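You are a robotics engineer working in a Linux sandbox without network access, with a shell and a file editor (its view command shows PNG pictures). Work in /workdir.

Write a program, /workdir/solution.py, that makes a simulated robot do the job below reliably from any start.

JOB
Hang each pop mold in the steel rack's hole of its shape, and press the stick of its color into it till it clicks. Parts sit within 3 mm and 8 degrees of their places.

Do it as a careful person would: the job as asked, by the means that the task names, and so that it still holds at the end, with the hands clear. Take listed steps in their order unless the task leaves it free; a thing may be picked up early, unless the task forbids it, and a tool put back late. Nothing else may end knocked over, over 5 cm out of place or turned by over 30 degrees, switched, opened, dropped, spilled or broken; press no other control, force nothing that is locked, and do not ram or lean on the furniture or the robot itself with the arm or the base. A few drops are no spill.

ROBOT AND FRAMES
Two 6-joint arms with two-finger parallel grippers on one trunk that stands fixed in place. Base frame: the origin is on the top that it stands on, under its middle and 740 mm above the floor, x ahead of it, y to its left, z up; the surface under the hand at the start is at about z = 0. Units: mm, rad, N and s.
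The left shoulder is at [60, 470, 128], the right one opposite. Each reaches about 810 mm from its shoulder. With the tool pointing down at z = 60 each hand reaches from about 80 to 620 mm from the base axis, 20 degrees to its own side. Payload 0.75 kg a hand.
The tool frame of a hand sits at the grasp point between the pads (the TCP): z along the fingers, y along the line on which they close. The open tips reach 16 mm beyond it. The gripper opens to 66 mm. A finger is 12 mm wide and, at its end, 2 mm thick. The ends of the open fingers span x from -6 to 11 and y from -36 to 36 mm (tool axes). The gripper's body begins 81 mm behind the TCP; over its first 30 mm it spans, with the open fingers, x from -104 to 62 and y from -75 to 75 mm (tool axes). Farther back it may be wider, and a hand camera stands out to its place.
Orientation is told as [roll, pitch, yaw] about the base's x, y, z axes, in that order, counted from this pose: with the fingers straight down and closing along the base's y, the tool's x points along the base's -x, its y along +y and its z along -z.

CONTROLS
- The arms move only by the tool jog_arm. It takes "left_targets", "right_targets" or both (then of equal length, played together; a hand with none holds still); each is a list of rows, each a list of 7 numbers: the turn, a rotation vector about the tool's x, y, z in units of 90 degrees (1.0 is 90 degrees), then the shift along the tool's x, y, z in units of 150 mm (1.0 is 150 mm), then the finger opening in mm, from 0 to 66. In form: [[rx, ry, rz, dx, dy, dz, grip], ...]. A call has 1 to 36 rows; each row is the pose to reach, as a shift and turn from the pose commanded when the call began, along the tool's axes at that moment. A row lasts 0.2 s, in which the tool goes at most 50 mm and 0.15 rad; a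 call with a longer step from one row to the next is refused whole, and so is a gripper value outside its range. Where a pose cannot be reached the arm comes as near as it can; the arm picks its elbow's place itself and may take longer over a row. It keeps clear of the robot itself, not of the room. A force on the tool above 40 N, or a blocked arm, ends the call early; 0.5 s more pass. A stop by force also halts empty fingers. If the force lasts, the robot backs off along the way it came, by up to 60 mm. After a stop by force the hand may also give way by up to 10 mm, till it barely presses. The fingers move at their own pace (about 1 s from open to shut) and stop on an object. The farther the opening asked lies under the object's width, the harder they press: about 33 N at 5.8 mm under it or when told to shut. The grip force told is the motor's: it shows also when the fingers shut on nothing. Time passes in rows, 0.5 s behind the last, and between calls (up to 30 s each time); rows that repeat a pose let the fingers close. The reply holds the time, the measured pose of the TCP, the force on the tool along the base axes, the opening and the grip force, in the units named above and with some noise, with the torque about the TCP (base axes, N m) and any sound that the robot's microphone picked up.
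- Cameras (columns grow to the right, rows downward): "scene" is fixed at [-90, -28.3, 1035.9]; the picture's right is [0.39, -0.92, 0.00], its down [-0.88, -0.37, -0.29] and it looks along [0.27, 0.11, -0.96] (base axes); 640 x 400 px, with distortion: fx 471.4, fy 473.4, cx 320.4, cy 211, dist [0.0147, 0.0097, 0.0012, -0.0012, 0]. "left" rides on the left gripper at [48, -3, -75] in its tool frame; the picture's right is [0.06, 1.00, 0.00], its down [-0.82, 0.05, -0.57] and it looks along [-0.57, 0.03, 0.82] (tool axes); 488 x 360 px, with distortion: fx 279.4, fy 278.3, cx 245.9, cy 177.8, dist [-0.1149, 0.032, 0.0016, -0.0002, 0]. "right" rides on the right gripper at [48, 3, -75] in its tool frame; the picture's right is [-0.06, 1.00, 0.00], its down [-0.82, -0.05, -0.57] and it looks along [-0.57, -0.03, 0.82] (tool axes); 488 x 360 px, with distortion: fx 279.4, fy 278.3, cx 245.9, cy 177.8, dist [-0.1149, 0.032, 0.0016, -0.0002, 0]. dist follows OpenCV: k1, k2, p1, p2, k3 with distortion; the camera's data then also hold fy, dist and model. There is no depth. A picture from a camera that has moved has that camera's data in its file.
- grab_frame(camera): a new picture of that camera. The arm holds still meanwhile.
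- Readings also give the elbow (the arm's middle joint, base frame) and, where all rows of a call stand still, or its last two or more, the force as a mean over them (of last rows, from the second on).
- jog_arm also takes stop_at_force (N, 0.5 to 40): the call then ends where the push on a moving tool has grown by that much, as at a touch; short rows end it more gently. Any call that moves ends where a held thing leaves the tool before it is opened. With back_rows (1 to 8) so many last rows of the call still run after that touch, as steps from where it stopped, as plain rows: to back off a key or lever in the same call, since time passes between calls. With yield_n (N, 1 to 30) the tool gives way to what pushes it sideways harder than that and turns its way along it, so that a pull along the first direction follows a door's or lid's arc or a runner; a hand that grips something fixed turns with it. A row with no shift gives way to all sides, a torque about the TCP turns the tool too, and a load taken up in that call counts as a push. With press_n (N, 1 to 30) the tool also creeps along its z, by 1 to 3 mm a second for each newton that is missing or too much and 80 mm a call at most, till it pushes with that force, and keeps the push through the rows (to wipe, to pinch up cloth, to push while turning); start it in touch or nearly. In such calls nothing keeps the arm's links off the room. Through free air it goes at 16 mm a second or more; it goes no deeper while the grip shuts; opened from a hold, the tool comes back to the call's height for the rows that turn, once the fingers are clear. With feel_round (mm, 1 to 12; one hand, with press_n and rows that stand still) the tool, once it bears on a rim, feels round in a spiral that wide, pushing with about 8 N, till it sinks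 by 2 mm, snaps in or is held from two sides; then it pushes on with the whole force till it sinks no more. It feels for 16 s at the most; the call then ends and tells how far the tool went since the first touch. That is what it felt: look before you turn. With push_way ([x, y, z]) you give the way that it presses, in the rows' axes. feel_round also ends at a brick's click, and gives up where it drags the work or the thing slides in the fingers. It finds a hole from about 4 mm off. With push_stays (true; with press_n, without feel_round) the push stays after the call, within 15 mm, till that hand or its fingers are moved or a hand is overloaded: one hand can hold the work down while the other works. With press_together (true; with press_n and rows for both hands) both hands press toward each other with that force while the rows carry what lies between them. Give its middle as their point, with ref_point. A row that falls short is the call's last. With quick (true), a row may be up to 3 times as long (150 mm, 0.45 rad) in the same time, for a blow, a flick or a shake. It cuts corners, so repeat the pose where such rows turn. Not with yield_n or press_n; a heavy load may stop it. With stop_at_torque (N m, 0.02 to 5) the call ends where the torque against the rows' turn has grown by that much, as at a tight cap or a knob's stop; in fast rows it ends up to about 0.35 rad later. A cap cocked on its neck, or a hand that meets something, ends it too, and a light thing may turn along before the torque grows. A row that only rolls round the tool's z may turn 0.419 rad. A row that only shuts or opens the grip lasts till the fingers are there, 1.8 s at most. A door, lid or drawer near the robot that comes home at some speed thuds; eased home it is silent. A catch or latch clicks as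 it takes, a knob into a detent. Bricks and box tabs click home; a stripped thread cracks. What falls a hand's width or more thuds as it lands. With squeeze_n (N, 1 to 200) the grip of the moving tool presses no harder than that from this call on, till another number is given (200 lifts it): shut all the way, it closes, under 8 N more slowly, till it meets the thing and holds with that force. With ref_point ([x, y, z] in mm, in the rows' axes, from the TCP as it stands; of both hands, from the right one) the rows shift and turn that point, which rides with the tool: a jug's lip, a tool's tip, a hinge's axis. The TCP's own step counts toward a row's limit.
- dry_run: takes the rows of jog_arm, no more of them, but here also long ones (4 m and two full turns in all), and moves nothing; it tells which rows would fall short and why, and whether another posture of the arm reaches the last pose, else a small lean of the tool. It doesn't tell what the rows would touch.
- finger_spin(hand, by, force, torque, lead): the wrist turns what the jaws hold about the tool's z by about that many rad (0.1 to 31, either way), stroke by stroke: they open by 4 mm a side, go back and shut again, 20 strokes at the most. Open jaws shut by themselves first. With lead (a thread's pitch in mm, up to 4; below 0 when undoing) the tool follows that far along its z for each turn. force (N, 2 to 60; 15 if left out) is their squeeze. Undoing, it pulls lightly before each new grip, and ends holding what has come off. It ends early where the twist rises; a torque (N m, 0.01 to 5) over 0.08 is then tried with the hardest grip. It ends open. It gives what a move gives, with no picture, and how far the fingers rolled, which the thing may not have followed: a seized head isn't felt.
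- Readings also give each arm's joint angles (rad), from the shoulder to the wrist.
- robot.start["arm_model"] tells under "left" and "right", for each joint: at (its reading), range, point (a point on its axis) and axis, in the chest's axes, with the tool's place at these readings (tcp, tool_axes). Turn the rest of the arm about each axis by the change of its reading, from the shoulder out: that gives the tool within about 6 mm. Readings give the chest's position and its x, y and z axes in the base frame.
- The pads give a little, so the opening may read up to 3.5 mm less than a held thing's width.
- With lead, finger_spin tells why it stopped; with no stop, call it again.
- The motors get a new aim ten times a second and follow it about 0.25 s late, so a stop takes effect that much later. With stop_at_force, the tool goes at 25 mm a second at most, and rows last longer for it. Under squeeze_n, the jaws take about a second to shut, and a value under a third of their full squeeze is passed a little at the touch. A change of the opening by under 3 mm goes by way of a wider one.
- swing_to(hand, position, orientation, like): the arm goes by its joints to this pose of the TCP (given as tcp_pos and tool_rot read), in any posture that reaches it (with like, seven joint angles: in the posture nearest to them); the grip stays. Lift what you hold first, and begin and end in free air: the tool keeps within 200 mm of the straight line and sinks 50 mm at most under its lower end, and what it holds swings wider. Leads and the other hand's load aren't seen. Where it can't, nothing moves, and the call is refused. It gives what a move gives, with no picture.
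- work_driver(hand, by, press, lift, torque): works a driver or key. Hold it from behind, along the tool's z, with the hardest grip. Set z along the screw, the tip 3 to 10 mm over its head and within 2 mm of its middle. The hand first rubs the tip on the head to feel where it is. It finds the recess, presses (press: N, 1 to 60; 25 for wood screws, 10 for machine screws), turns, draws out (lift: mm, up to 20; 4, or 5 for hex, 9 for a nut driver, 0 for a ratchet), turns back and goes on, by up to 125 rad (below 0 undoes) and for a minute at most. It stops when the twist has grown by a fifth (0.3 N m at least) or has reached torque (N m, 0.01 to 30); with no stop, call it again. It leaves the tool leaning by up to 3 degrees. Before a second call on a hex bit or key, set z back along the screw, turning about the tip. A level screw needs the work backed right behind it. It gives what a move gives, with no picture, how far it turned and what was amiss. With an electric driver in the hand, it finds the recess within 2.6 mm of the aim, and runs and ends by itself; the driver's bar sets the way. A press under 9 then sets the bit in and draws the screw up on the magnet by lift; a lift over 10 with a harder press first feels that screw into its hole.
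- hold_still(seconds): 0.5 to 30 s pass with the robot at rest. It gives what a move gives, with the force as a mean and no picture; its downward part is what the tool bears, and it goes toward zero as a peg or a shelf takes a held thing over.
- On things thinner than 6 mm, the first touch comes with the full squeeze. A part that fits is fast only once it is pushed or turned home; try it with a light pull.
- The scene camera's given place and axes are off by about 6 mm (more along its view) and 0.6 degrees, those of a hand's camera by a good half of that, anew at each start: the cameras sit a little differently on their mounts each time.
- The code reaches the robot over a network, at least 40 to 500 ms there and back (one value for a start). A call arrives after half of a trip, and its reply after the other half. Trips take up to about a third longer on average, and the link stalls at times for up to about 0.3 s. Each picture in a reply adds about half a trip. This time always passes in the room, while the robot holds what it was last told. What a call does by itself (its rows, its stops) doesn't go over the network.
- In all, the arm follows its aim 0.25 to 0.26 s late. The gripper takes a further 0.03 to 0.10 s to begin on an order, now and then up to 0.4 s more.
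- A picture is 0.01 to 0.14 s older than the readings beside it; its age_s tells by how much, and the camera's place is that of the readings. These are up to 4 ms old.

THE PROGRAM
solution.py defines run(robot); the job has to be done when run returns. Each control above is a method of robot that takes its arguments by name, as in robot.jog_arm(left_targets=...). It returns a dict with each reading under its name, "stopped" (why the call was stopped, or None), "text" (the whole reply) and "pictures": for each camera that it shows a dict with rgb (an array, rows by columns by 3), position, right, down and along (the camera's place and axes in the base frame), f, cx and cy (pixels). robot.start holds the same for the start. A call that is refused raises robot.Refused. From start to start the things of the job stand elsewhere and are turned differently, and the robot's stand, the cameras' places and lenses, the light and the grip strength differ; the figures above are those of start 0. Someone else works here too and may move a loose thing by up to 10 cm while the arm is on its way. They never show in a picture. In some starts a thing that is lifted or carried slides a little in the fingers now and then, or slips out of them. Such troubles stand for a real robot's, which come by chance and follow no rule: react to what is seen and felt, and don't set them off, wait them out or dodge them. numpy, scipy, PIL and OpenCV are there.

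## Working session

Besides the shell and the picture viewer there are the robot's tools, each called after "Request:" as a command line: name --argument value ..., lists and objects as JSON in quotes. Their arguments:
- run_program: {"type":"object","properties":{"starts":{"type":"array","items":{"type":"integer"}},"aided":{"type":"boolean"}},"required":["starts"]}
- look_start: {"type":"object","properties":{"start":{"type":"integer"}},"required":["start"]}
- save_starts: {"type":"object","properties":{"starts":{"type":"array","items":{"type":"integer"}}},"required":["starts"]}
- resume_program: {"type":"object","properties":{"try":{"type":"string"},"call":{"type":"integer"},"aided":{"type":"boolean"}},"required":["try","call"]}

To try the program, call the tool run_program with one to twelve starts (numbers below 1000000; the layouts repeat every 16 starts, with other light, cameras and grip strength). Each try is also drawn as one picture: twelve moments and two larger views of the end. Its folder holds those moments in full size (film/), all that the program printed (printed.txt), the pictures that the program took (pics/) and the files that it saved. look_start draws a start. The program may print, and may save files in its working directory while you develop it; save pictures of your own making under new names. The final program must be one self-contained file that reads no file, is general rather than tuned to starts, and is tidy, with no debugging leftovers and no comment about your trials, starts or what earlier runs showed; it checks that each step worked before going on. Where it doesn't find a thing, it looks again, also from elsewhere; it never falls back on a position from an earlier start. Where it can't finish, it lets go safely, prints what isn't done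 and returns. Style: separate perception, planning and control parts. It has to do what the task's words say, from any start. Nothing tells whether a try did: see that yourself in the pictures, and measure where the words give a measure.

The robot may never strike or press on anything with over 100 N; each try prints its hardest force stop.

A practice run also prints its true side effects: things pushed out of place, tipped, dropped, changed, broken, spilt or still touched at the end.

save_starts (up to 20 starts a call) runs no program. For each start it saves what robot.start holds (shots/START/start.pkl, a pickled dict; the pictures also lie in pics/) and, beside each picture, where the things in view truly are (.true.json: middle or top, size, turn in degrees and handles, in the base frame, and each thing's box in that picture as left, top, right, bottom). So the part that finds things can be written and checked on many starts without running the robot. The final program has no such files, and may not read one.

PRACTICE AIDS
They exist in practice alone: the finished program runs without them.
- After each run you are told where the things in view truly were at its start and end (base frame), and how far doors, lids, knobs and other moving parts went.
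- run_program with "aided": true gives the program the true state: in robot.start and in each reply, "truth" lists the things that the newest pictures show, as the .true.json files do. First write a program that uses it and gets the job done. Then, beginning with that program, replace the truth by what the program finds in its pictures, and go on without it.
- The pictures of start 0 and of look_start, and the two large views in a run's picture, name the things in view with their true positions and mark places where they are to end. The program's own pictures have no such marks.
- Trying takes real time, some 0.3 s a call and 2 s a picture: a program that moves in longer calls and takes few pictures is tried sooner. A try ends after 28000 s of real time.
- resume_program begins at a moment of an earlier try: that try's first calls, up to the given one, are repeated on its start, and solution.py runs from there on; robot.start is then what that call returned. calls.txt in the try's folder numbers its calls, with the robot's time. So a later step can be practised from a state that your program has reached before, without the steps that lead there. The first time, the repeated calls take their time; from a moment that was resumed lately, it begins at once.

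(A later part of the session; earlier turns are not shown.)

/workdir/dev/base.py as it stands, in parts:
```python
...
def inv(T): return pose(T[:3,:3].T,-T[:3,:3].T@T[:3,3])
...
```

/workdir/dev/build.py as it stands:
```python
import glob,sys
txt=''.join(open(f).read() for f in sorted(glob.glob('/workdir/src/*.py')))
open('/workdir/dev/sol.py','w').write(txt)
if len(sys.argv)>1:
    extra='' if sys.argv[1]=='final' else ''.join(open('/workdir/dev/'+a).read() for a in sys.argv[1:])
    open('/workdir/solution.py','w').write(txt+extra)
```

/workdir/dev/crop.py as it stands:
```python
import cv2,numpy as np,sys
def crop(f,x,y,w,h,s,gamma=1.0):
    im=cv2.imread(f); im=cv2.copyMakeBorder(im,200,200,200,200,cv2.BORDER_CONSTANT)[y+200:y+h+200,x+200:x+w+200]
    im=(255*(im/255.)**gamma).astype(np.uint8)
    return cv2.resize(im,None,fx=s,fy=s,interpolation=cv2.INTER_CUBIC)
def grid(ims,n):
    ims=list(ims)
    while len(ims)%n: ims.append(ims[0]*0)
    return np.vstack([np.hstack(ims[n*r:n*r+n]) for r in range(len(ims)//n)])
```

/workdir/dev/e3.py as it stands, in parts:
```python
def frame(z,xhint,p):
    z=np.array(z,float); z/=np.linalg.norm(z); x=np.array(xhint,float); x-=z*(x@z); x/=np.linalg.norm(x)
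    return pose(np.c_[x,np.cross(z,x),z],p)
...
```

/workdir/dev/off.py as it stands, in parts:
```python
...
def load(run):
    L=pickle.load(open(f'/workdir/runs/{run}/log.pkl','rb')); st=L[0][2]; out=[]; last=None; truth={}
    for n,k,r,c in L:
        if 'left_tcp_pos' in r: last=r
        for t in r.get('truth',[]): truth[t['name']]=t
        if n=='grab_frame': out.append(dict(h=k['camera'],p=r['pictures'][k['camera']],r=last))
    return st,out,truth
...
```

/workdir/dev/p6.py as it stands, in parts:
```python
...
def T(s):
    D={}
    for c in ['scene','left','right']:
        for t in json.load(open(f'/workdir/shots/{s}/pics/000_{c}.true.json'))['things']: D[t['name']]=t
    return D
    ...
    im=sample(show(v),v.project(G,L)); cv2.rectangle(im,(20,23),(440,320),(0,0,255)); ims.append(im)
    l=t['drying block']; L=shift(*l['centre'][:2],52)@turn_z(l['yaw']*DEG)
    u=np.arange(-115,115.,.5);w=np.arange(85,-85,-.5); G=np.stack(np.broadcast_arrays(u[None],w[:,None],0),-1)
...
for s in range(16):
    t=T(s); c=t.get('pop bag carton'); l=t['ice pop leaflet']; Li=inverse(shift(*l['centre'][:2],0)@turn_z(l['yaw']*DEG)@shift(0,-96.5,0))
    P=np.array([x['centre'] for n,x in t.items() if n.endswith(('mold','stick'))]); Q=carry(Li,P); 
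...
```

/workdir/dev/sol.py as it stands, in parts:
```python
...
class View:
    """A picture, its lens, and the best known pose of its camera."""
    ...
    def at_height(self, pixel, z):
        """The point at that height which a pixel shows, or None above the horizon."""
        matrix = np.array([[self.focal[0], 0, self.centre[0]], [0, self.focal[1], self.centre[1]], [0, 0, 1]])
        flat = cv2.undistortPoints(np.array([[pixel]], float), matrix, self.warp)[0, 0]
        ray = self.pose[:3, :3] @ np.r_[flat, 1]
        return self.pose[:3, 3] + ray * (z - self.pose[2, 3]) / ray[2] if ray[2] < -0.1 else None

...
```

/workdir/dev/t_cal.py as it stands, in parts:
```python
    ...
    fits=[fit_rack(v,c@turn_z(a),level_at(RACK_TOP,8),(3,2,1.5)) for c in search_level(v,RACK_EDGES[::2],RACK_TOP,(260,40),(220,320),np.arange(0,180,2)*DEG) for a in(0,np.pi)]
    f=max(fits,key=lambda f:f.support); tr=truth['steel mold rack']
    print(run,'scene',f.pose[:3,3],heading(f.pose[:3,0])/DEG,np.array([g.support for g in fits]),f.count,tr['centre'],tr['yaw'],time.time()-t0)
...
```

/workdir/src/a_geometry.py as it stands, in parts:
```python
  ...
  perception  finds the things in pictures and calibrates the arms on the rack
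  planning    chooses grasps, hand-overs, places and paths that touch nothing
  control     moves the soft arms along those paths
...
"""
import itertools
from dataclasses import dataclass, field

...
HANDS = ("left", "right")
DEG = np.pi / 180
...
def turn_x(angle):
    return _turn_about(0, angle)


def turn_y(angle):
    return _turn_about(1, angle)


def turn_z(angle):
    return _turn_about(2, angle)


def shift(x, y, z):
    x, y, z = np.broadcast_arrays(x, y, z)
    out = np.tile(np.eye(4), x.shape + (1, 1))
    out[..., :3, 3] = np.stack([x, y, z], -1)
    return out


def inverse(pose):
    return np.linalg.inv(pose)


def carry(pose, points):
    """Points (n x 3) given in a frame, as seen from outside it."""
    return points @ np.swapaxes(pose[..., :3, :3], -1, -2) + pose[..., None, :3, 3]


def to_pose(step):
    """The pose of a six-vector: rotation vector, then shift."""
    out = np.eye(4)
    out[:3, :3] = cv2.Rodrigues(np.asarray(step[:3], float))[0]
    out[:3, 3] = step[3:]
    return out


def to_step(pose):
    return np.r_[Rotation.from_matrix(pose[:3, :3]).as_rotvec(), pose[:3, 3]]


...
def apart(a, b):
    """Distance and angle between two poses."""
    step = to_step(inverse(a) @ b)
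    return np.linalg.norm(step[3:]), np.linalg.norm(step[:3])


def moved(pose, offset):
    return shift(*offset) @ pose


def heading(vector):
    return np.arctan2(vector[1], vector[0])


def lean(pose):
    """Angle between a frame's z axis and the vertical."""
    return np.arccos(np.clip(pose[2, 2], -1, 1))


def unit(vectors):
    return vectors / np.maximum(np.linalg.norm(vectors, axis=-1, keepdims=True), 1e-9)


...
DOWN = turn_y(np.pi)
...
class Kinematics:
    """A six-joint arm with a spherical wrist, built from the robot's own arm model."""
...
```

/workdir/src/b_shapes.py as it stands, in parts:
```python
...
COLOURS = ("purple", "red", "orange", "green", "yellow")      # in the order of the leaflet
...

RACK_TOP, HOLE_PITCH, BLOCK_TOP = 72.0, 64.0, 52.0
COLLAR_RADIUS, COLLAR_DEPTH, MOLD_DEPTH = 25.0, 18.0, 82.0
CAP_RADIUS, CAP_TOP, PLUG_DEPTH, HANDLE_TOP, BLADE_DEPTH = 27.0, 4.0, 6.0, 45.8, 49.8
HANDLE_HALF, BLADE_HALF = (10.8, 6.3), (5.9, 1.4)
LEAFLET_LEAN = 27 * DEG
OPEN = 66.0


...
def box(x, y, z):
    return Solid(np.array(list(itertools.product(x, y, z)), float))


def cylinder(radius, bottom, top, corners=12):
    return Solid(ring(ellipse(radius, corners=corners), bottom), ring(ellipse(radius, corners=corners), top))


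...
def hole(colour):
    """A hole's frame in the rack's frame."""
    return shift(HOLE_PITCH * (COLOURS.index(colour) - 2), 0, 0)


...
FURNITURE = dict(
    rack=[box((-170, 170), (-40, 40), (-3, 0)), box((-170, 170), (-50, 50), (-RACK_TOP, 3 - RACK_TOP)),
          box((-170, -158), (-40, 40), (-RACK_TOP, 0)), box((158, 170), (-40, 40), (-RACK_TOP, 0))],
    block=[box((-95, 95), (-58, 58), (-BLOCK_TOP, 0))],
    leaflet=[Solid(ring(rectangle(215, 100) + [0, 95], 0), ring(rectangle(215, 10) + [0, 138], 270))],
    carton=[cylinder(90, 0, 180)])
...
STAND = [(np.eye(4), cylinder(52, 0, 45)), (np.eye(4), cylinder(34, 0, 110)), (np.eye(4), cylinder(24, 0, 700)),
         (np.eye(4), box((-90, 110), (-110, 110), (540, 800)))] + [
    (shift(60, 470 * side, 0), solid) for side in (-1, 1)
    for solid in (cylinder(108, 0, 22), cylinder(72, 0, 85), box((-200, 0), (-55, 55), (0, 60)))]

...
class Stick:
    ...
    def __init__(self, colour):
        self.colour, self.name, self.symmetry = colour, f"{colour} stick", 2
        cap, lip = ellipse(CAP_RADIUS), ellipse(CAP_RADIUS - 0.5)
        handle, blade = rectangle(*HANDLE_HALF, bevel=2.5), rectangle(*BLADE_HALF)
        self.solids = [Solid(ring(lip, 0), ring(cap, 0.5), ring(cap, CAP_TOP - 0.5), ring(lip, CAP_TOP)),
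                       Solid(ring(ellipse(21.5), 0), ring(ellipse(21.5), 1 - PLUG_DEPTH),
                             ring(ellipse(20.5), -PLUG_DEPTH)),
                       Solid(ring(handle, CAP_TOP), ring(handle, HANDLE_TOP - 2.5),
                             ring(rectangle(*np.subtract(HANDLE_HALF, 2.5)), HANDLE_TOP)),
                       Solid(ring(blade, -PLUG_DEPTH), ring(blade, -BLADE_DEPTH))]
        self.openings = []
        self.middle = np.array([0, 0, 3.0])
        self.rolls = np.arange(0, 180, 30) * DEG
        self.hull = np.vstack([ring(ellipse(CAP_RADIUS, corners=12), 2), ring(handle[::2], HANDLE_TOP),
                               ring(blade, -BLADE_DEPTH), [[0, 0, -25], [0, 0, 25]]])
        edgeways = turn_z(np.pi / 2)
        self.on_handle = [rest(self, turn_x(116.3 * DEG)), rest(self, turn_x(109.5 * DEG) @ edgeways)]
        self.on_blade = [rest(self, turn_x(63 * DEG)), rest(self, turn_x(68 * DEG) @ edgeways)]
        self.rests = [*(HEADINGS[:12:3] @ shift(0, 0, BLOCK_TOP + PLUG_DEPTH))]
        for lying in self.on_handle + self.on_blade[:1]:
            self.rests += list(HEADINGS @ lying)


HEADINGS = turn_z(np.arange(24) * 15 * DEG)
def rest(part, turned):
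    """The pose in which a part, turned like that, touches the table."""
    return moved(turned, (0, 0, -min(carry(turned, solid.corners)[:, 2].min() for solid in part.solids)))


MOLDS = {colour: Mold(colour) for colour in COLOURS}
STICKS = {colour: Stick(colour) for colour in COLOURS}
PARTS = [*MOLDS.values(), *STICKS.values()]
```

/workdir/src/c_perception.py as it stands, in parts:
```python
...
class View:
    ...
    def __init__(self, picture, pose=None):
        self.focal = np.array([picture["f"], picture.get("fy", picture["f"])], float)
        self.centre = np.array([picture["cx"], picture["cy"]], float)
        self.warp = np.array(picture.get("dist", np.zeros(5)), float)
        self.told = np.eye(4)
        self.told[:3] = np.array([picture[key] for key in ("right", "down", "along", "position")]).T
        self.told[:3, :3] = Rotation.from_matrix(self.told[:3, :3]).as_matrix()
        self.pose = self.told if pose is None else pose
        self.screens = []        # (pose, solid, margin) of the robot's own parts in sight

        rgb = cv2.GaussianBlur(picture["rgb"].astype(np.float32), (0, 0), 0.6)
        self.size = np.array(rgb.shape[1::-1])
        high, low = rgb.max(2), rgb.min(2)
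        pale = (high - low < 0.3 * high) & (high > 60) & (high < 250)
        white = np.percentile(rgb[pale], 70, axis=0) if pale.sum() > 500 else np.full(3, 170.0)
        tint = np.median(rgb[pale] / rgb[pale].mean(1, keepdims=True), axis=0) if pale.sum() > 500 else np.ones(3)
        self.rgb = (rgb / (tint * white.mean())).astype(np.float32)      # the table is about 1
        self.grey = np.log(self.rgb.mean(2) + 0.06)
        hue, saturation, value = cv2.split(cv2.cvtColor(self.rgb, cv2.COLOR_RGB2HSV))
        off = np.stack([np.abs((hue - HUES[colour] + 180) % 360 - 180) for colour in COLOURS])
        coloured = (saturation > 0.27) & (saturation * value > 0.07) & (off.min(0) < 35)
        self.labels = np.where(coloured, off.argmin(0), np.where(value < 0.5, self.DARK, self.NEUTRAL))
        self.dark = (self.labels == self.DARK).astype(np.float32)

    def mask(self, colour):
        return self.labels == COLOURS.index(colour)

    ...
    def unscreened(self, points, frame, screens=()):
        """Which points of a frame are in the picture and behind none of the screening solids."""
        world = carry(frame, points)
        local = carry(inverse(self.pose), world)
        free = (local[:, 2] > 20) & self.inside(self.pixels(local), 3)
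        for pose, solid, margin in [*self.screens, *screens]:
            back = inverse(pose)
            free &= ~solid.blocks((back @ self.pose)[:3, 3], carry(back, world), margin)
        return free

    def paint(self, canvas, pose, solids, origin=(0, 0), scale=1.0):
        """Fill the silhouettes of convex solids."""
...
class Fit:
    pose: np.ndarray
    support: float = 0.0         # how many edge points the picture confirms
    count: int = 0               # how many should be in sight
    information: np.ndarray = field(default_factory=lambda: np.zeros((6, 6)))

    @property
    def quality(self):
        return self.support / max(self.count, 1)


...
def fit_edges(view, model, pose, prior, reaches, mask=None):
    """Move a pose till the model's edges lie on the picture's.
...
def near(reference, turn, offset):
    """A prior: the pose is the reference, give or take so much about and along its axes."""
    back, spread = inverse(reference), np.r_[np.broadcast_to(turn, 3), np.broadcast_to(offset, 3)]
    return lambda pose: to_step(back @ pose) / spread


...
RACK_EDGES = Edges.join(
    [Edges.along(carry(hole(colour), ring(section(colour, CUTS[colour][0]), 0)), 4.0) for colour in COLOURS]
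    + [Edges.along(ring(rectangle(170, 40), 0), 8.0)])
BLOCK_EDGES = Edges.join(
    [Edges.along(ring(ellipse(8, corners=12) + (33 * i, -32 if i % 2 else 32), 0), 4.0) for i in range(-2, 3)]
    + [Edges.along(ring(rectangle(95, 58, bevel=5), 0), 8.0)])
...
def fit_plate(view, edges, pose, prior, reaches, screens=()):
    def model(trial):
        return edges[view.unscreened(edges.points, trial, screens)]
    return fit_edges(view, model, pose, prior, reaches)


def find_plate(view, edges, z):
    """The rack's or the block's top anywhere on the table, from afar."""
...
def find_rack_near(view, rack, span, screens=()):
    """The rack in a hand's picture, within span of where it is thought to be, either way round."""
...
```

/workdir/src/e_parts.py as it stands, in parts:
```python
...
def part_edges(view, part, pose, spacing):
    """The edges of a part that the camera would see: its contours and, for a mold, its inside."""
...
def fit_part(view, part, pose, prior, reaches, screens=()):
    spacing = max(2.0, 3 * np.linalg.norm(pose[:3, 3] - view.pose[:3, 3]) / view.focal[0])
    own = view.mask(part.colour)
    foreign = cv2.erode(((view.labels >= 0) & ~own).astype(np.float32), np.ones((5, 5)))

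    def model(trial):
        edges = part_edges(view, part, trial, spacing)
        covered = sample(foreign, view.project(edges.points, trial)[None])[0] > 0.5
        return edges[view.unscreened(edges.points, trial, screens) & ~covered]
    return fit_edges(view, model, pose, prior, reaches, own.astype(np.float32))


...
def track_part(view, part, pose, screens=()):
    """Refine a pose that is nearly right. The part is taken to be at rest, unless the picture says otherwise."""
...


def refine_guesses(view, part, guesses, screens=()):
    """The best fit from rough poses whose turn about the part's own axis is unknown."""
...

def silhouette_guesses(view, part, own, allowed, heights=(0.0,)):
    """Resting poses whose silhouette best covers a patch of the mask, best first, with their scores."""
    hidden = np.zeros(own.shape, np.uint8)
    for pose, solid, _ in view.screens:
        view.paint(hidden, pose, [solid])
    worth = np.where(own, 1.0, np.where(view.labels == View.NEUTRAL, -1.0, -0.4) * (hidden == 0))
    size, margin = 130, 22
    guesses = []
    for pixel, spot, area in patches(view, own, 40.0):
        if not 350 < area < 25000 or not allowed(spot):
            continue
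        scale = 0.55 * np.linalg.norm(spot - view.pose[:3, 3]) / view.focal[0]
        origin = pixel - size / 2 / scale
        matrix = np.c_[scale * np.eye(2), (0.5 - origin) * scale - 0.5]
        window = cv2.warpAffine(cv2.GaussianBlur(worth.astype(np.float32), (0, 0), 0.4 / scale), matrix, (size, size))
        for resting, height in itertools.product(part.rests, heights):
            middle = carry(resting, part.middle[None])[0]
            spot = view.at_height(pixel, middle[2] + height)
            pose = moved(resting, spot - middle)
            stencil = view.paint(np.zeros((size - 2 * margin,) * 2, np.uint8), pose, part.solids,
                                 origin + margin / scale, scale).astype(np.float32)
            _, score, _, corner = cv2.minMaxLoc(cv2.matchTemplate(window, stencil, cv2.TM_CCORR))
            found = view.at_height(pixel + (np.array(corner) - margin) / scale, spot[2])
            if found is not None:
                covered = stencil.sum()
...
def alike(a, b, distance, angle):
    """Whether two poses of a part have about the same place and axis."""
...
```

View /workdir/view/a.png

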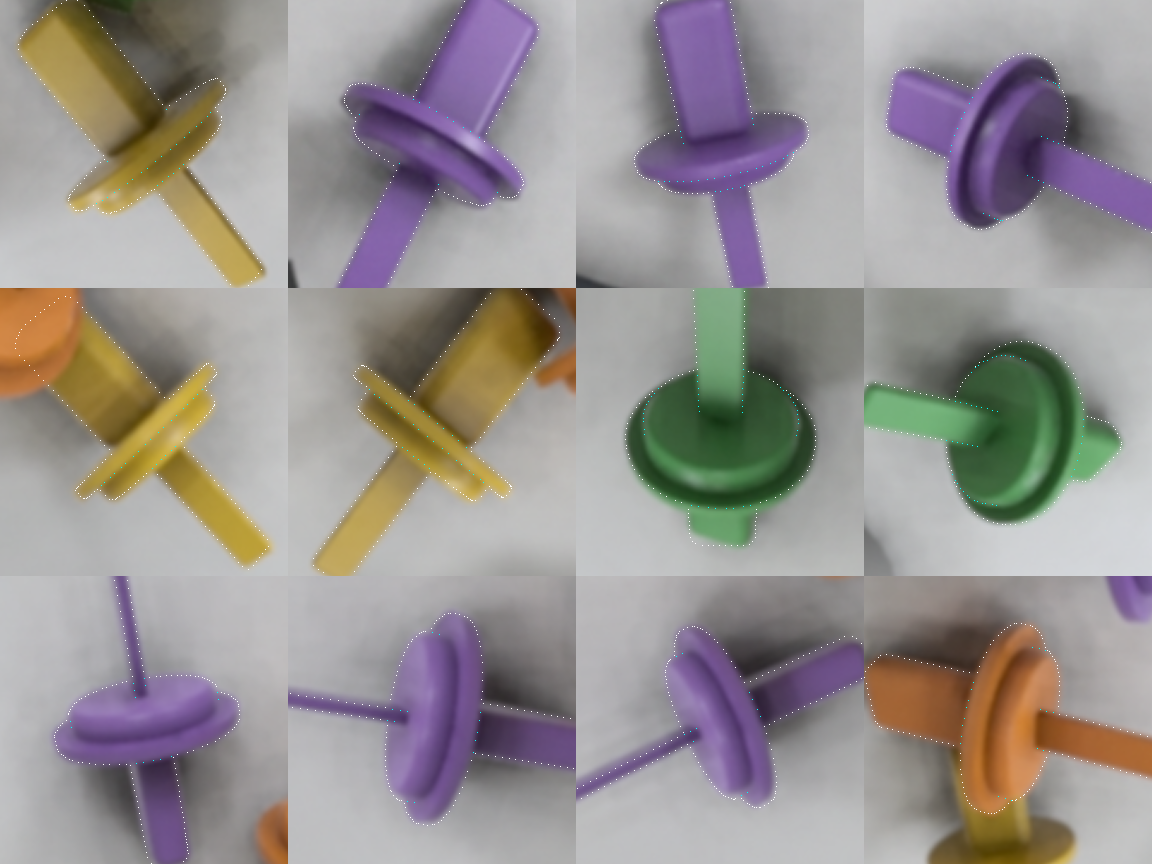

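```bash
cd /workdir/dev && cat > p9.py <<'E'
from off import *
def V(s): return View(pickle.load(open(f'/workdir/shots/{s}/start.pkl','rb'))['pictures']['scene'])
F=lambda s,px,z: print(s,[V(s).at_height(np.array(p,float),z)[:2].round() for p in px])
print('table corners'); F(2,[(340,31),(488,185),(22,200)],0); F(5,[(590,293),(120,130)],0); F(6,[(535,95),(507,362),(108,265),(163,45)],0); F(8,[(632,320),(120,130)],0); F(10,[(531,243),(118,150)],0); F(11,[(622,318),(10,365)],0); F(13,[(108,396),(55,80)],0); F(14,[(525,158),(422,396)],0)
print('left wall foot'); F(5,[(0,322),(135,268)],-740); F(8,[(0,280),(150,215)],-740); F(10,[(0,362),(150,250)],-740); F(6,[(125,390),(140,340)],-740); F(14,[(45,400),(150,280)],-740)
print('back wall foot'); F(6,[(535,195),(600,205)],-740); F(14,[(505,220),(560,255)],-740); F(11,[(580,70),(635,65)],-740)
for s in range(16):
    st=pickle.load(open(f'/workdir/shots/{s}/start.pkl','rb')); print(s,np.round(st['left_tcp_pos']),np.round(st['right_tcp_pos']),end='; ')
E
python3 p9.py
```

```text
table corners
2 [array([ 764., -625.]), array([ -71., -629.]), array([783., 662.])]
5 [array([ 778., -643.]), array([-40., 699.])]
6 [array([ 790., -749.]), array([ -70., -759.]), array([-59., 456.]), array([696., 521.])]
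8 [array([ 779., -540.]), array([-134.,  724.])]
10 [array([ 747., -634.]), array([-77., 649.])]
11 [array([ -81., -751.]), array([-79., 527.])]
13 [array([-90., 742.]), array([746., 733.])]
14 [array([ 759., -725.]), array([ -87., -735.])]
left wall foot
5 [array([-677.,  769.]), array([-127.,  780.])]
8 [array([-744., 1003.]), array([ -99., 1128.])]
10 [array([-894.,  644.]), array([-124.,  695.])]
6 [array([-586.,  579.]), array([-369.,  583.])]
14 [array([-999.,  579.]), array([-315.,  467.])]
back wall foot
6 [array([  728., -1133.]), array([  747., -1451.])]
14 [array([ 835., -994.]), array([  800., -1309.])]
11 [array([  968., -1282.]), array([  973., -1515.])]
0 [281. 217. 317.] [348. -51. 228.]; 1 [328. 130. 250.] [ 395. -469.  241.]; 2 [330. 124. 228.] [ 311. -165.  229.]; 3 [377. 261. 231.] [344. -75. 229.]; 4 [310. 170. 231.] [ 395. -468.  225.]; 5 [360. 212. 229.] [ 331. -123.  228.]; 6 [396. 470. 291.] [ 316. -338.  298.]; 7 [282. 215. 290.] [ 396. -471.  282.]; 8 [265. 379. 349.] [ 395. -469.  202.]; 9 [348.  57. 229.] [ 395. -472.  220.]; 10 [329. 129. 229.] [ 301. -186.  251.]; 11 [288.  -0. 227.] [ 314. -405.  308.]; 12 [320. 150. 230.] [ 328. -130.  230.]; 13 [358. 270. 230.] [288.  -5. 227.]; 14 [288.   2. 228.] [ 342. -398.  287.]; 15 [324. 141. 229.] [ 325. -137.  229.]; 
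```

```bash
cd /workdir && cat > src/d_calibration.py <<'E'


# =====================================================================================
# Perception: calibrating the arms on the rack
# =====================================================================================

class Calibration:
    """What the motors' readings miss: each joint's zero and each hand camera's seat.

    Both are solved from sightings of the rack and of the fingers, together with the rack's pose.
    An arm's errors are six joint zeros, six for its camera's seat and three for its foot.
    """

    SPREAD = np.r_[np.array([1.5, 1, 1, 3, 2, 2]) * DEG, [0.3 * DEG] * 3, 2, 2, 4, 1, 1, 1]
    RACK_JITTER = np.diag(np.r_[np.array([0.45, 0.15, 0.1]) * DEG, 0.25, 0.25, 0.5] ** 2)
    FINGER_JITTER = np.diag(np.r_[[0.15 * DEG] * 3, 0.4, 0.4, 0.8] ** 2)

    def __init__(self, arms, seats):
        self.arms, self.seats = arms, seats
        self.errors = {hand: np.zeros(len(self.SPREAD)) for hand in HANDS}
        self.finger_sightings, self.rack_sightings, self.racks = [], [], []

    def links(self, hand, q, errors=None):
        """The true frames of the upper arm, the forearm and the tool for joint readings."""
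        errors = self.errors[hand] if errors is None else errors
        return [shift(*errors[12:]) @ link for link in self.arms[hand].links(q + errors[:6])]

    def tool(self, hand, q):
        return self.links(hand, q)[2]

    def seat(self, hand):
        """The camera's true pose in the tool's frame."""
        return self.seats[hand] @ to_pose(self.errors[hand][6:12])

    def joints(self, hand, tool):
        """The joint readings at which the tool truly has these poses."""
        errors = self.errors[hand]
        return self.arms[hand].solve(shift(*-errors[12:]) @ tool) - errors[:6]

    @property
    def rack(self):
        x, y, angle = self.racks[-1]
        return shift(x, y, RACK_TOP) @ turn_z(angle)

    def rack_stands_at(self, pose):
        """Begin a new account of the rack's pose: it was first found, or has been moved."""
        self.racks.append(np.array([pose[0, 3], pose[1, 3], heading(pose[:3, 0])]))

    @staticmethod
    def _whitener(information, jitter):
        spread = np.linalg.inv(information + np.diag([10.0] * 3 + [1e-3] * 3)) + jitter
        return np.linalg.inv(np.linalg.cholesky(spread))

    def add_fingers(self, hand, camera, fit):
        whitener = self._whitener(fit.information, self.FINGER_JITTER)
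        self.finger_sightings.append((hand, inverse(fit.pose) @ camera, whitener))

    def add_rack(self, hand, q, camera, fit):
        whitener = self._whitener(fit.information / 4, self.RACK_JITTER)
        self.rack_sightings.append((hand, q, len(self.racks) - 1, inverse(fit.pose) @ camera, whitener))

    def solve(self):
        size = len(self.SPREAD)
        racks_before = np.array(self.racks).ravel()
        rack_spread = np.tile([25, 25, 5 * DEG], len(self.racks))

        def soften(error):
            return error / (1 + error @ error / 25) ** 0.4

        def misfits(x):
            errors = dict(zip(HANDS, (x[:size], x[size:2 * size])))
            seats = {hand: self.seats[hand] @ to_pose(errors[hand][6:12]) for hand in HANDS}
            racks = [shift(a, b, RACK_TOP) @ turn_z(c) for a, b, c in x[2 * size:].reshape(-1, 3)]
            out = [errors[hand] / self.SPREAD for hand in HANDS] + [(x[2 * size:] - racks_before) / rack_spread]
            for hand, camera, whitener in self.finger_sightings:
                out.append(soften(whitener @ to_step(camera @ inverse(seats[hand]))))
            for hand, q, stand, camera, whitener in self.rack_sightings:
                expected = self.links(hand, q, errors[hand])[2] @ seats[hand]
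                out.append(soften(whitener @ to_step(camera @ inverse(expected) @ racks[stand])))
            return np.concatenate(out)

        start = np.concatenate([self.errors[hand] for hand in HANDS] + [racks_before])
        scale = np.r_[self.SPREAD, self.SPREAD, rack_spread]
        result = least_squares(lambda step: misfits(start + step * scale), np.zeros(len(start)), method="lm",
                               xtol=1e-4, ftol=1e-4, max_nfev=12 * len(start))
        x = start + result.x * scale
        self.errors = dict(zip(HANDS, (x[:size], x[size:2 * size])))
        self.racks = list(x[2 * size:].reshape(-1, 3))
E
python3 - <<'E'
s=open('/workdir/src/e_parts.py').read()
s=s.replace('''def silhouette_guesses(view, part, own, allowed, heights=(0.0,)):
    """Resting poses whose silhouette best covers a patch of the mask, best first, with their scores."""''','''def silhouette_guesses(view, part, own, tops):
    """Resting poses whose silhouette best covers a patch of the mask, best first, with their scores.

    tops(spot) gives the heights of what the part could rest on there.
    """''')
s=s.replace("if not 350 < area < 25000 or not allowed(spot):","if not 350 < area < 25000:")
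s=s.replace('''itertools.product(part.rests, heights):
''','''itertools.product(part.rests, tops(spot)):
            if carry(resting, part.hull)[:, 2].min() + height < -10:
                continue
''')
open('/workdir/src/e_parts.py','w').write(s)
s=open('/workdir/src/b_shapes.py').read()
s=s.replace("shift(0, 0, BLOCK_TOP + PLUG_DEPTH))]","shift(0, 0, PLUG_DEPTH))]")
s=s.replace('''    for solid in (cylinder(108, 0, 22), cylinder(72, 0, 85), box((-200, 0), (-55, 55), (0, 60)))]''','''    for solid in (cylinder(108, 0, 22), cylinder(72, 0, 85), cylinder(58, 0, 170), box((-200, 0), (-55, 55), (0, 60)))]''')
s=s.replace("RACK_TOP, HOLE_PITCH, BLOCK_TOP = 72.0, 64.0, 52.0","RACK_TOP, HOLE_PITCH, BLOCK_TOP = 72.0, 64.0, 52.0")
s=s.replace('''    return shift(HOLE_PITCH * (COLOURS.index(colour) - 2), 0, 0)
''','''    return shift(HOLE_PITCH * (COLOURS.index(colour) - 2), 0, 0)
''')
open('/workdir/src/b_shapes.py','w').write(s)
s=open('/workdir/src/a_geometry.py').read()
s=s.replace('''def heading(vector):''','''def levelled(pose, z):
    """The level pose at that height with the same place and heading."""
    return shift(pose[0, 3], pose[1, 3], z) @ turn_z(heading(pose[:3, 0]))


def heading(vector):''')
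s=s.replace("grasps, hand-overs, places","grasps, places")
open('/workdir/src/a_geometry.py','w').write(s)
E
cat > src/f_world.py <<'E'


# =====================================================================================
# Perception: what is known of the room
# =====================================================================================

@dataclass
class Hold:
    """A part in a hand, and the tool's pose in the part's frame."""
    hand: str
    part: object
    grasp: np.ndarray
    width: float


class World:
    """Where each thing was last seen."""

    MOVED_AT_MOST = 150.0

    def __init__(self):
        self.furniture = {}          # name -> pose
        self.poses = {}              # part -> pose; none for a part that is held or lost
        self.measured = set()        # parts whose pose comes from a close look
        self.placed = set()          # parts that were seen to be home
        self.dead_ends = []          # (part, spot) where a close look did not find it
        self.hold = None
        self.wall = 580.0            # nothing may reach farther left than this

    def home(self, part):
        """Where a part belongs."""
        seat = self.furniture["rack"] @ hole(part.colour) @ shift(0, 0, COLLAR_DEPTH)
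        mold = MOLDS[part.colour]
        if isinstance(part, Stick) and mold in self.placed:
            seat[:2, 3] = self.poses[mold][:2, 3]
        return seat

    def solids(self, without=()):
        """(pose, solid) of everything on the table."""
        things = [(pose, FURNITURE[name]) for name, pose in self.furniture.items() if name not in without]
        things += [(pose, part.solids) for part, pose in self.poses.items() if part not in without]
        return STAND + [(pose, solid) for pose, solids in things for solid in solids]

    def screens(self, spot, without=()):
        """What may hide things near a spot."""
        return [(pose, solid, 1.5) for pose, solid in self.solids(without)
                if solid.distance(carry(inverse(pose), spot[None]), 0)[0] < 220]

    def forget(self, part):
        self.poses.pop(part, None)
        self.measured.discard(part)
        self.placed.discard(part)

    def note(self, part, pose, measured):
        self.poses[part] = pose
        (self.measured.add if measured else self.measured.discard)(part)
        self.wall = max(self.wall, pose[1, 3] + 105)

    def move_rack(self, pose):
        """The rack is seen at this pose; what hangs in it has gone along."""
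        for part in self.placed:
            self.poses[part] = pose @ inverse(self.furniture["rack"]) @ self.poses[part]
        self.furniture["rack"] = pose

    def correct(self, change):
        """Put right an error that all poses share."""
        self.furniture = {name: change @ pose for name, pose in self.furniture.items()}
        self.poses = {part: change @ pose for part, pose in self.poses.items()}

    def tops(self, spot):
        """Heights that a part near this spot could rest at; none where the spot is a print."""
        def local(name):
            return carry(inverse(self.furniture[name]), spot[None])[0] if name in self.furniture else np.full(3, 1e4)

        if (abs(local("leaflet")[0]) < 260 and local("leaflet")[1] > -3) or np.hypot(*local("carton")[:2]) < 130:
            return []
        heights = [0.0]
        if (np.abs(local("block")[:2]) < (150, 110)).all() or "block" not in self.furniture:
            heights.append(BLOCK_TOP)
        if (np.abs(local("rack")[:2]) < (200, 80)).all():
            heights += [RACK_TOP, RACK_TOP + COLLAR_DEPTH]
        return heights

    def unexplained(self, view, colour, known, margin):
        """The pixels of a colour that none of the known parts, nor the held one, accounts for."""
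        taken = np.zeros(view.labels.shape, np.uint8)
        for part in known:
            view.paint(taken, self.poses[part], part.solids)
        if view.load is not None:
            view.paint(taken, *view.load)
        return view.mask(colour) & (cv2.dilate(taken, np.ones((2 * margin + 1,) * 2)) == 0)

    def loose(self, colour):
        """The parts of a colour that are neither home nor in a hand."""
        return [part for part in (MOLDS[colour], STICKS[colour])
                if part not in self.placed and not (self.hold and self.hold.part is part)]

    def survey_furniture(self, view):
        """Look for the furniture that is not known yet in a picture from afar."""
        for name, edges, z in (("rack", RACK_EDGES, RACK_TOP), ("block", BLOCK_EDGES, BLOCK_TOP)):
            if name not in self.furniture:
                fit = find_plate(view, edges, z)
                if fit.support > 0.55 * len(edges):
                    self.furniture[name] = levelled(fit.pose, z)
        for name, find in (("leaflet", find_leaflet), ("carton", find_carton)):
            if name not in self.furniture and (pose := find(view)) is not None:
                self.furniture[name] = pose

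    def survey_from_afar(self, view):
        """Give lost parts a rough pose, by their silhouettes."""
        for colour in COLOURS:
            while wanted := [part for part in self.loose(colour) if part not in self.poses]:
                own = self.unexplained(view, colour, [part for part in self.poses if part.colour == colour], 5)
                found = [(score, part, pose) for part in wanted
                         for score, pose in silhouette_guesses(view, part, own, self.tops)
                         if not any(part is missed and np.linalg.norm(pose[:2, 3] - spot[:2]) < 45
                                    for missed, spot in self.dead_ends)]
                score, part, pose = max(found, key=lambda entry: entry[0], default=(0, None, None))
                if score < 0.2:
                    break
                self.note(part, pose, measured=False)

    def survey_closely(self, view):
        """Measure the loose parts that a hand's picture shows well, and tell which they are."""
        self.follow_block(view)
        seen = set()
        for colour in COLOURS:
            wanted = self.loose(colour)
            known = [part for part in self.placed if part.colour == colour]
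            while wanted:
                own = self.unexplained(view, colour, known, 7)
                fits = {part: fit for part in wanted if (fit := self.measure(view, part, own))}
                if not fits:
                    break
                part = max(fits, key=lambda candidate: fits[candidate].support * fits[candidate].quality)
                self.note(part, fits[part].pose, measured=True)
                wanted.remove(part)
                known.append(part)
                seen.add(part)
            for part in wanted:
                if part in self.poses and any(alike(self.poses[part], self.poses[other_part], 40, np.pi)
                                              for other_part in seen if other_part.colour == colour):
                    self.forget(part)
        return seen

    def measure(self, view, part, own):
        """A convincing fit of a part to the unexplained pixels of its colour, or None."""
        last = self.poses[part] if part in self.measured else None

        def tops(spot):
            in_range = last is None or np.linalg.norm(spot[:2] - last[:2, 3]) < self.MOVED_AT_MOST
            return self.tops(spot) if in_range and np.linalg.norm(spot - view.pose[:3, 3]) < 420 else []

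        def convincing(fit, quality):
            return fit is not None and fit.quality > quality and fit.share > 0.45

        if own.sum() < 300:
            return None
        if last is not None:
            fit = track_part(view, part, last, self.screens(last[:3, 3], [part]))
            if convincing(fit, 0.66):
                return fit
        guesses = [pose for score, pose in silhouette_guesses(view, part, own, tops)[:4] if score > 0.2]
        if not guesses:
            return None
        rough = [other_part for other_part in PARTS if other_part not in self.measured]
        fit = refine_guesses(view, part, guesses, self.screens(guesses[0][:3, 3], [part, *rough]))
        return fit if convincing(fit, 0.48) and (isinstance(part, Mold) or self.could_stand(fit.pose)) else None

    def could_stand(self, pose):
        """A stick is upright only where something holds it up."""
        return lean(pose) > 30 * DEG or any(abs(pose[2, 3] - PLUG_DEPTH / 2 - top) < 9
                                            for top in self.tops(pose[:3, 3]) if top)

    def follow_block(self, view):
        if "block" in self.furniture:
            block = self.furniture["block"]
            fit = fit_plate(view, BLOCK_EDGES, block, near(block, (0.5 * DEG, 0.5 * DEG, 3 * DEG), (12, 12, 1)),
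                            (18, 12, 8, 5, 3, 2), self.screens(block[:3, 3], ["block"]))
            if fit.support > 35 and fit.quality > 0.6:
                self.furniture["block"] = levelled(fit.pose, BLOCK_TOP)

    def sight_rack(self, view):
        """The rack's pose in a hand's picture, or None. It is sought farther off if it is not in its place."""
        rack = self.furniture["rack"]
        screens = self.screens(rack[:3, 3], ["rack"])
        fit = fit_plate(view, RACK_EDGES, rack, near(rack, 0.4 * DEG, (2, 2, 1)), (6, 4, 3, 2, 2), screens)
        if fit.quality > 0.62 and fit.support > 25:
            return fit.pose
        fit = find_rack_near(view, rack, 120)
        return fit.pose if fit.quality > 0.7 and fit.support > 90 else None
E
python3 - <<'E'
s=open('/workdir/src/c_perception.py').read()
s=s.replace('''        self.screens = []        # (pose, solid, margin) of the robot's own parts in sight
''','''        self.screens = []        # (pose, solid, margin) of the robot's own parts in sight
        self.load = None         # (pose, solids) of the part that the hand holds
''')
s=s.replace('''    information: np.ndarray = field(default_factory=lambda: np.zeros((6, 6)))
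''','''    information: np.ndarray = field(default_factory=lambda: np.zeros((6, 6)))
    share: float = 1.0           # what share of its edges nothing hides
''')
s=s.replace('''        for pose, solid, margin in [*self.screens, *screens]:
''','''        held = [(self.load[0], solid, 3.0) for solid in self.load[1]] if self.load else []
        for pose, solid, margin in [*self.screens, *held, *screens]:
''')
open('/workdir/src/c_perception.py','w').write(s)
s=open('/workdir/src/e_parts.py').read()
s=s.replace('''    return fit_edges(view, model, pose, prior, reaches, own.astype(np.float32))
''','''
    fit = fit_edges(view, model, pose, prior, reaches, own.astype(np.float32))
    fit.share = fit.count / max(len(part_edges(view, part, fit.pose, spacing)), 1)
    return fit
''')
s+='''

def measure_grasp(view, tool, hold):
    """Where a held part really sits: the tool's pose in its frame, or None if it is not seen."""
    expected = tool @ inverse(hold.grasp)
    pinch = tool @ shift(*PINCH)

    def tried(swing, slide):
        start = pinch @ shift(0, 0, slide) @ turn_y(swing) @ inverse(pinch) @ expected
        carrier = inverse(start) @ pinch
        loose = near(start @ carrier, (2.5 * DEG, 8 * DEG, 6 * DEG), (4, 0.7, 4))
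        return fit_part(view, hold.part, start, lambda pose: loose(pose @ carrier), (14, 10, 6, 4, 3, 2, 2))

    fit = tried(0, 0)
    if fit.quality < 0.65:
        fits = [fit] + [tried(swing * DEG, slide) for swing in (-36, -24, -12, 0, 12, 24, 36) for slide in (-4, 3, 10)]
        fit = max(fits, key=lambda trial: trial.support * trial.quality)
    return inverse(fit.pose) @ tool if fit.quality > 0.45 and fit.support > 15 else None
'''
open('/workdir/src/e_parts.py','w').write(s)
s=open('/workdir/src/b_shapes.py').read()
s=s.replace("OPEN = 66.0\n","OPEN = 66.0                  # the fingers' widest gap\nFINGERTIP = 16.5             # how far they reach along the tool's z\nPINCH = (2.5, 0.0, 8.0)      # the middle of their tips' pads, in the tool's frame\n")
open('/workdir/src/b_shapes.py','w').write(s)
E
cat > src/g_planning.py <<'E'


# =====================================================================================
# Planning: grasps
# =====================================================================================

BACK_OFF = 70.0        # a grasp is approached along the fingers, from so far
LIFT = 78.0            # a part is lifted and lowered upright, by so much
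SPARE = 15.0           # the fingers open by so much more than what they take


@dataclass
class Grasps:
    """Poses of the tool in a part's frame, with the width held and a cost."""
    poses: np.ndarray
    widths: np.ndarray
    costs: np.ndarray

    @property
    def tilts(self):
        """How far the fingers point away from the part's foot or blade."""
        return np.arccos(np.clip(-self.poses[:, 2, 2], -1, 1))


def grasps_of(part):
    """All ways to pinch a part across its axis, at any roll that its flats allow and any tilt."""
    found = []

    def add(height, rolls, tilts, width, beyond, cost):
        for roll, tilt in itertools.product(rolls, sorted({*tilts, *(-tilt for tilt in tilts)})):
            reach = beyond[1] + (beyond[0] - beyond[1]) * abs(np.cos(tilt * DEG))
            pose = (shift(0, 0, height) @ turn_z(roll * DEG) @ turn_y(np.pi + tilt * DEG)
                    @ shift(-PINCH[0], 0, reach - FINGERTIP))
            found.append((pose, width, cost))

    if isinstance(part, Mold):
        add(-7, range(0, 360, 15), (0, 14, 28, 42, 60, 82), 2 * COLLAR_RADIUS, (7, 9), 0)
        add(-55, range(0, 360, 30), (82, 105, 125, 145), 34, (9, 9), 2)
    else:
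        for rolls, axis in (((90, 270), 0), ((0, 180), 1)):
            add(25, rolls, (0, 12, 20, 28, 36, 45, 60, 72, 84, 96, 108), 2 * HANDLE_HALF[axis], (13, 7), 0)
            add(-33, rolls, (84, 100, 116, 132), 2 * BLADE_HALF[axis], (7, 7), 2 + axis)
    poses, widths, costs = (np.array(column) for column in zip(*found))
    fingers, radii = gripper_beads(widths + SPARE)
    points = carry(poses, fingers).reshape(-1, 3)
    gaps = np.min([solid.distance(points, 30) for solid in part.solids], axis=0).reshape(len(poses), -1) - radii
    free = gaps.min(1) > 2.5
    return Grasps(poses[free], widths[free], costs[free])


def squared_up(part, pose):
    """The pose into which closing fingers will roll a stick that lies askew."""
    if isinstance(part, Mold) or lean(pose) < 30 * DEG:
        return pose
    roll = np.arctan2(pose[2, 0], pose[2, 1])
    return pose @ turn_z(np.round(roll / (np.pi / 2)) * np.pi / 2 - roll)


# =====================================================================================
# Planning: what touches what
# =====================================================================================

def gripper_beads(gaps):
    """Balls that cover the hand, in the tool's frame, for each finger gap: their middles and radii."""
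    finger = [(x0 + (x1 - x0) * (FINGERTIP - z) / 66.5, y0 + (y1 - y0) * (FINGERTIP - z) / 66.5, z, 0)
              for z in (FINGERTIP, 8, -2, -14, -28, -42)
              for x0, x1, y0, y1 in ((7.5, 21, 0, 0), (7.5, 21, 1.6, 31), (-2.3, -26, 0, 7), (-2.3, -26, 1.6, 31))]
    finger += [(x, 19, z, 18) for x in (-12, 12) for z in (-50, -70)]
    body = [(x, y, -98, 20) for x in (-15, 15) for y in (-60, -30, 0, 30, 60)]
    body += [(x, y, z, 24) for x in (-88, -55, 44) for y in (-14, 14) for z in (-98, -135)]
    body += [(48, 0, -80, 18), (0, 0, -140, 52), (0, 0, -195, 50)]
    beads = np.array(finger + [(x, -y, z, r) for x, y, z, r in finger] + body, float)
    sides = np.repeat([0.5, -0.5, 0], [len(finger), len(finger), len(body)])
    points = np.tile(beads[:, :3], (len(gaps), 1, 1))
    points[..., 1] += np.asarray(gaps)[:, None] * sides
    return points, beads[:, 3]


class Planner:
    """Chooses postures and paths for one arm at a time, while the other is parked."""

    LINK_RADIUS = 44.0
    HORIZON = 40.0

    def __init__(self, calibration, world):
        self.calibration, self.world = calibration, world
        self.grasps = {part: grasps_of(part) for part in PARTS}

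    def postures(self, hand, tools):
        """Joint angles for tool poses, and how far each is from being unusable."""
        q = self.calibration.joints(hand, tools)
        return q, self.calibration.arms[hand].leeway(q)

    def clearance(self, hand, q, gaps, without=(), loaded=True):
        """How near the arm and its load come to anything, for each posture."""
        arm, hold = self.calibration.arms[hand], self.world.hold
        upper, fore, tool = self.calibration.links(hand, q)
        points, radii = gripper_beads(np.broadcast_to(gaps, len(q)))
        points = carry(tool, points)
        if loaded and hold and hold.hand == hand:
            points = np.concatenate([points, carry(tool @ inverse(hold.grasp), hold.part.hull)], axis=1)
            radii = np.r_[radii, np.full(len(hold.part.hull), 2.0)]
        along = np.clip(np.einsum("nij,nj->ni", points - arm.shoulder, upper[:, :3, 2]), 0, arm.upper)
        own = np.linalg.norm(points - arm.shoulder - along[..., None] * upper[:, None, :3, 2], axis=2)
        own = (own - radii - self.LINK_RADIUS).min(1)
        spine = np.array([(0, 0, z) for z in (0, 50, 100, 150, 200, 250)], float)
        points = np.concatenate([points, carry(upper, spine[3:]), carry(fore, spine)], axis=1)
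        radii = np.r_[radii, np.full(9, self.LINK_RADIUS)]
        room = np.minimum(np.minimum(points[..., 2], 740 - points[..., 0]), self.world.wall - points[..., 1])
        gaps = np.minimum((room - radii).min(1), own)
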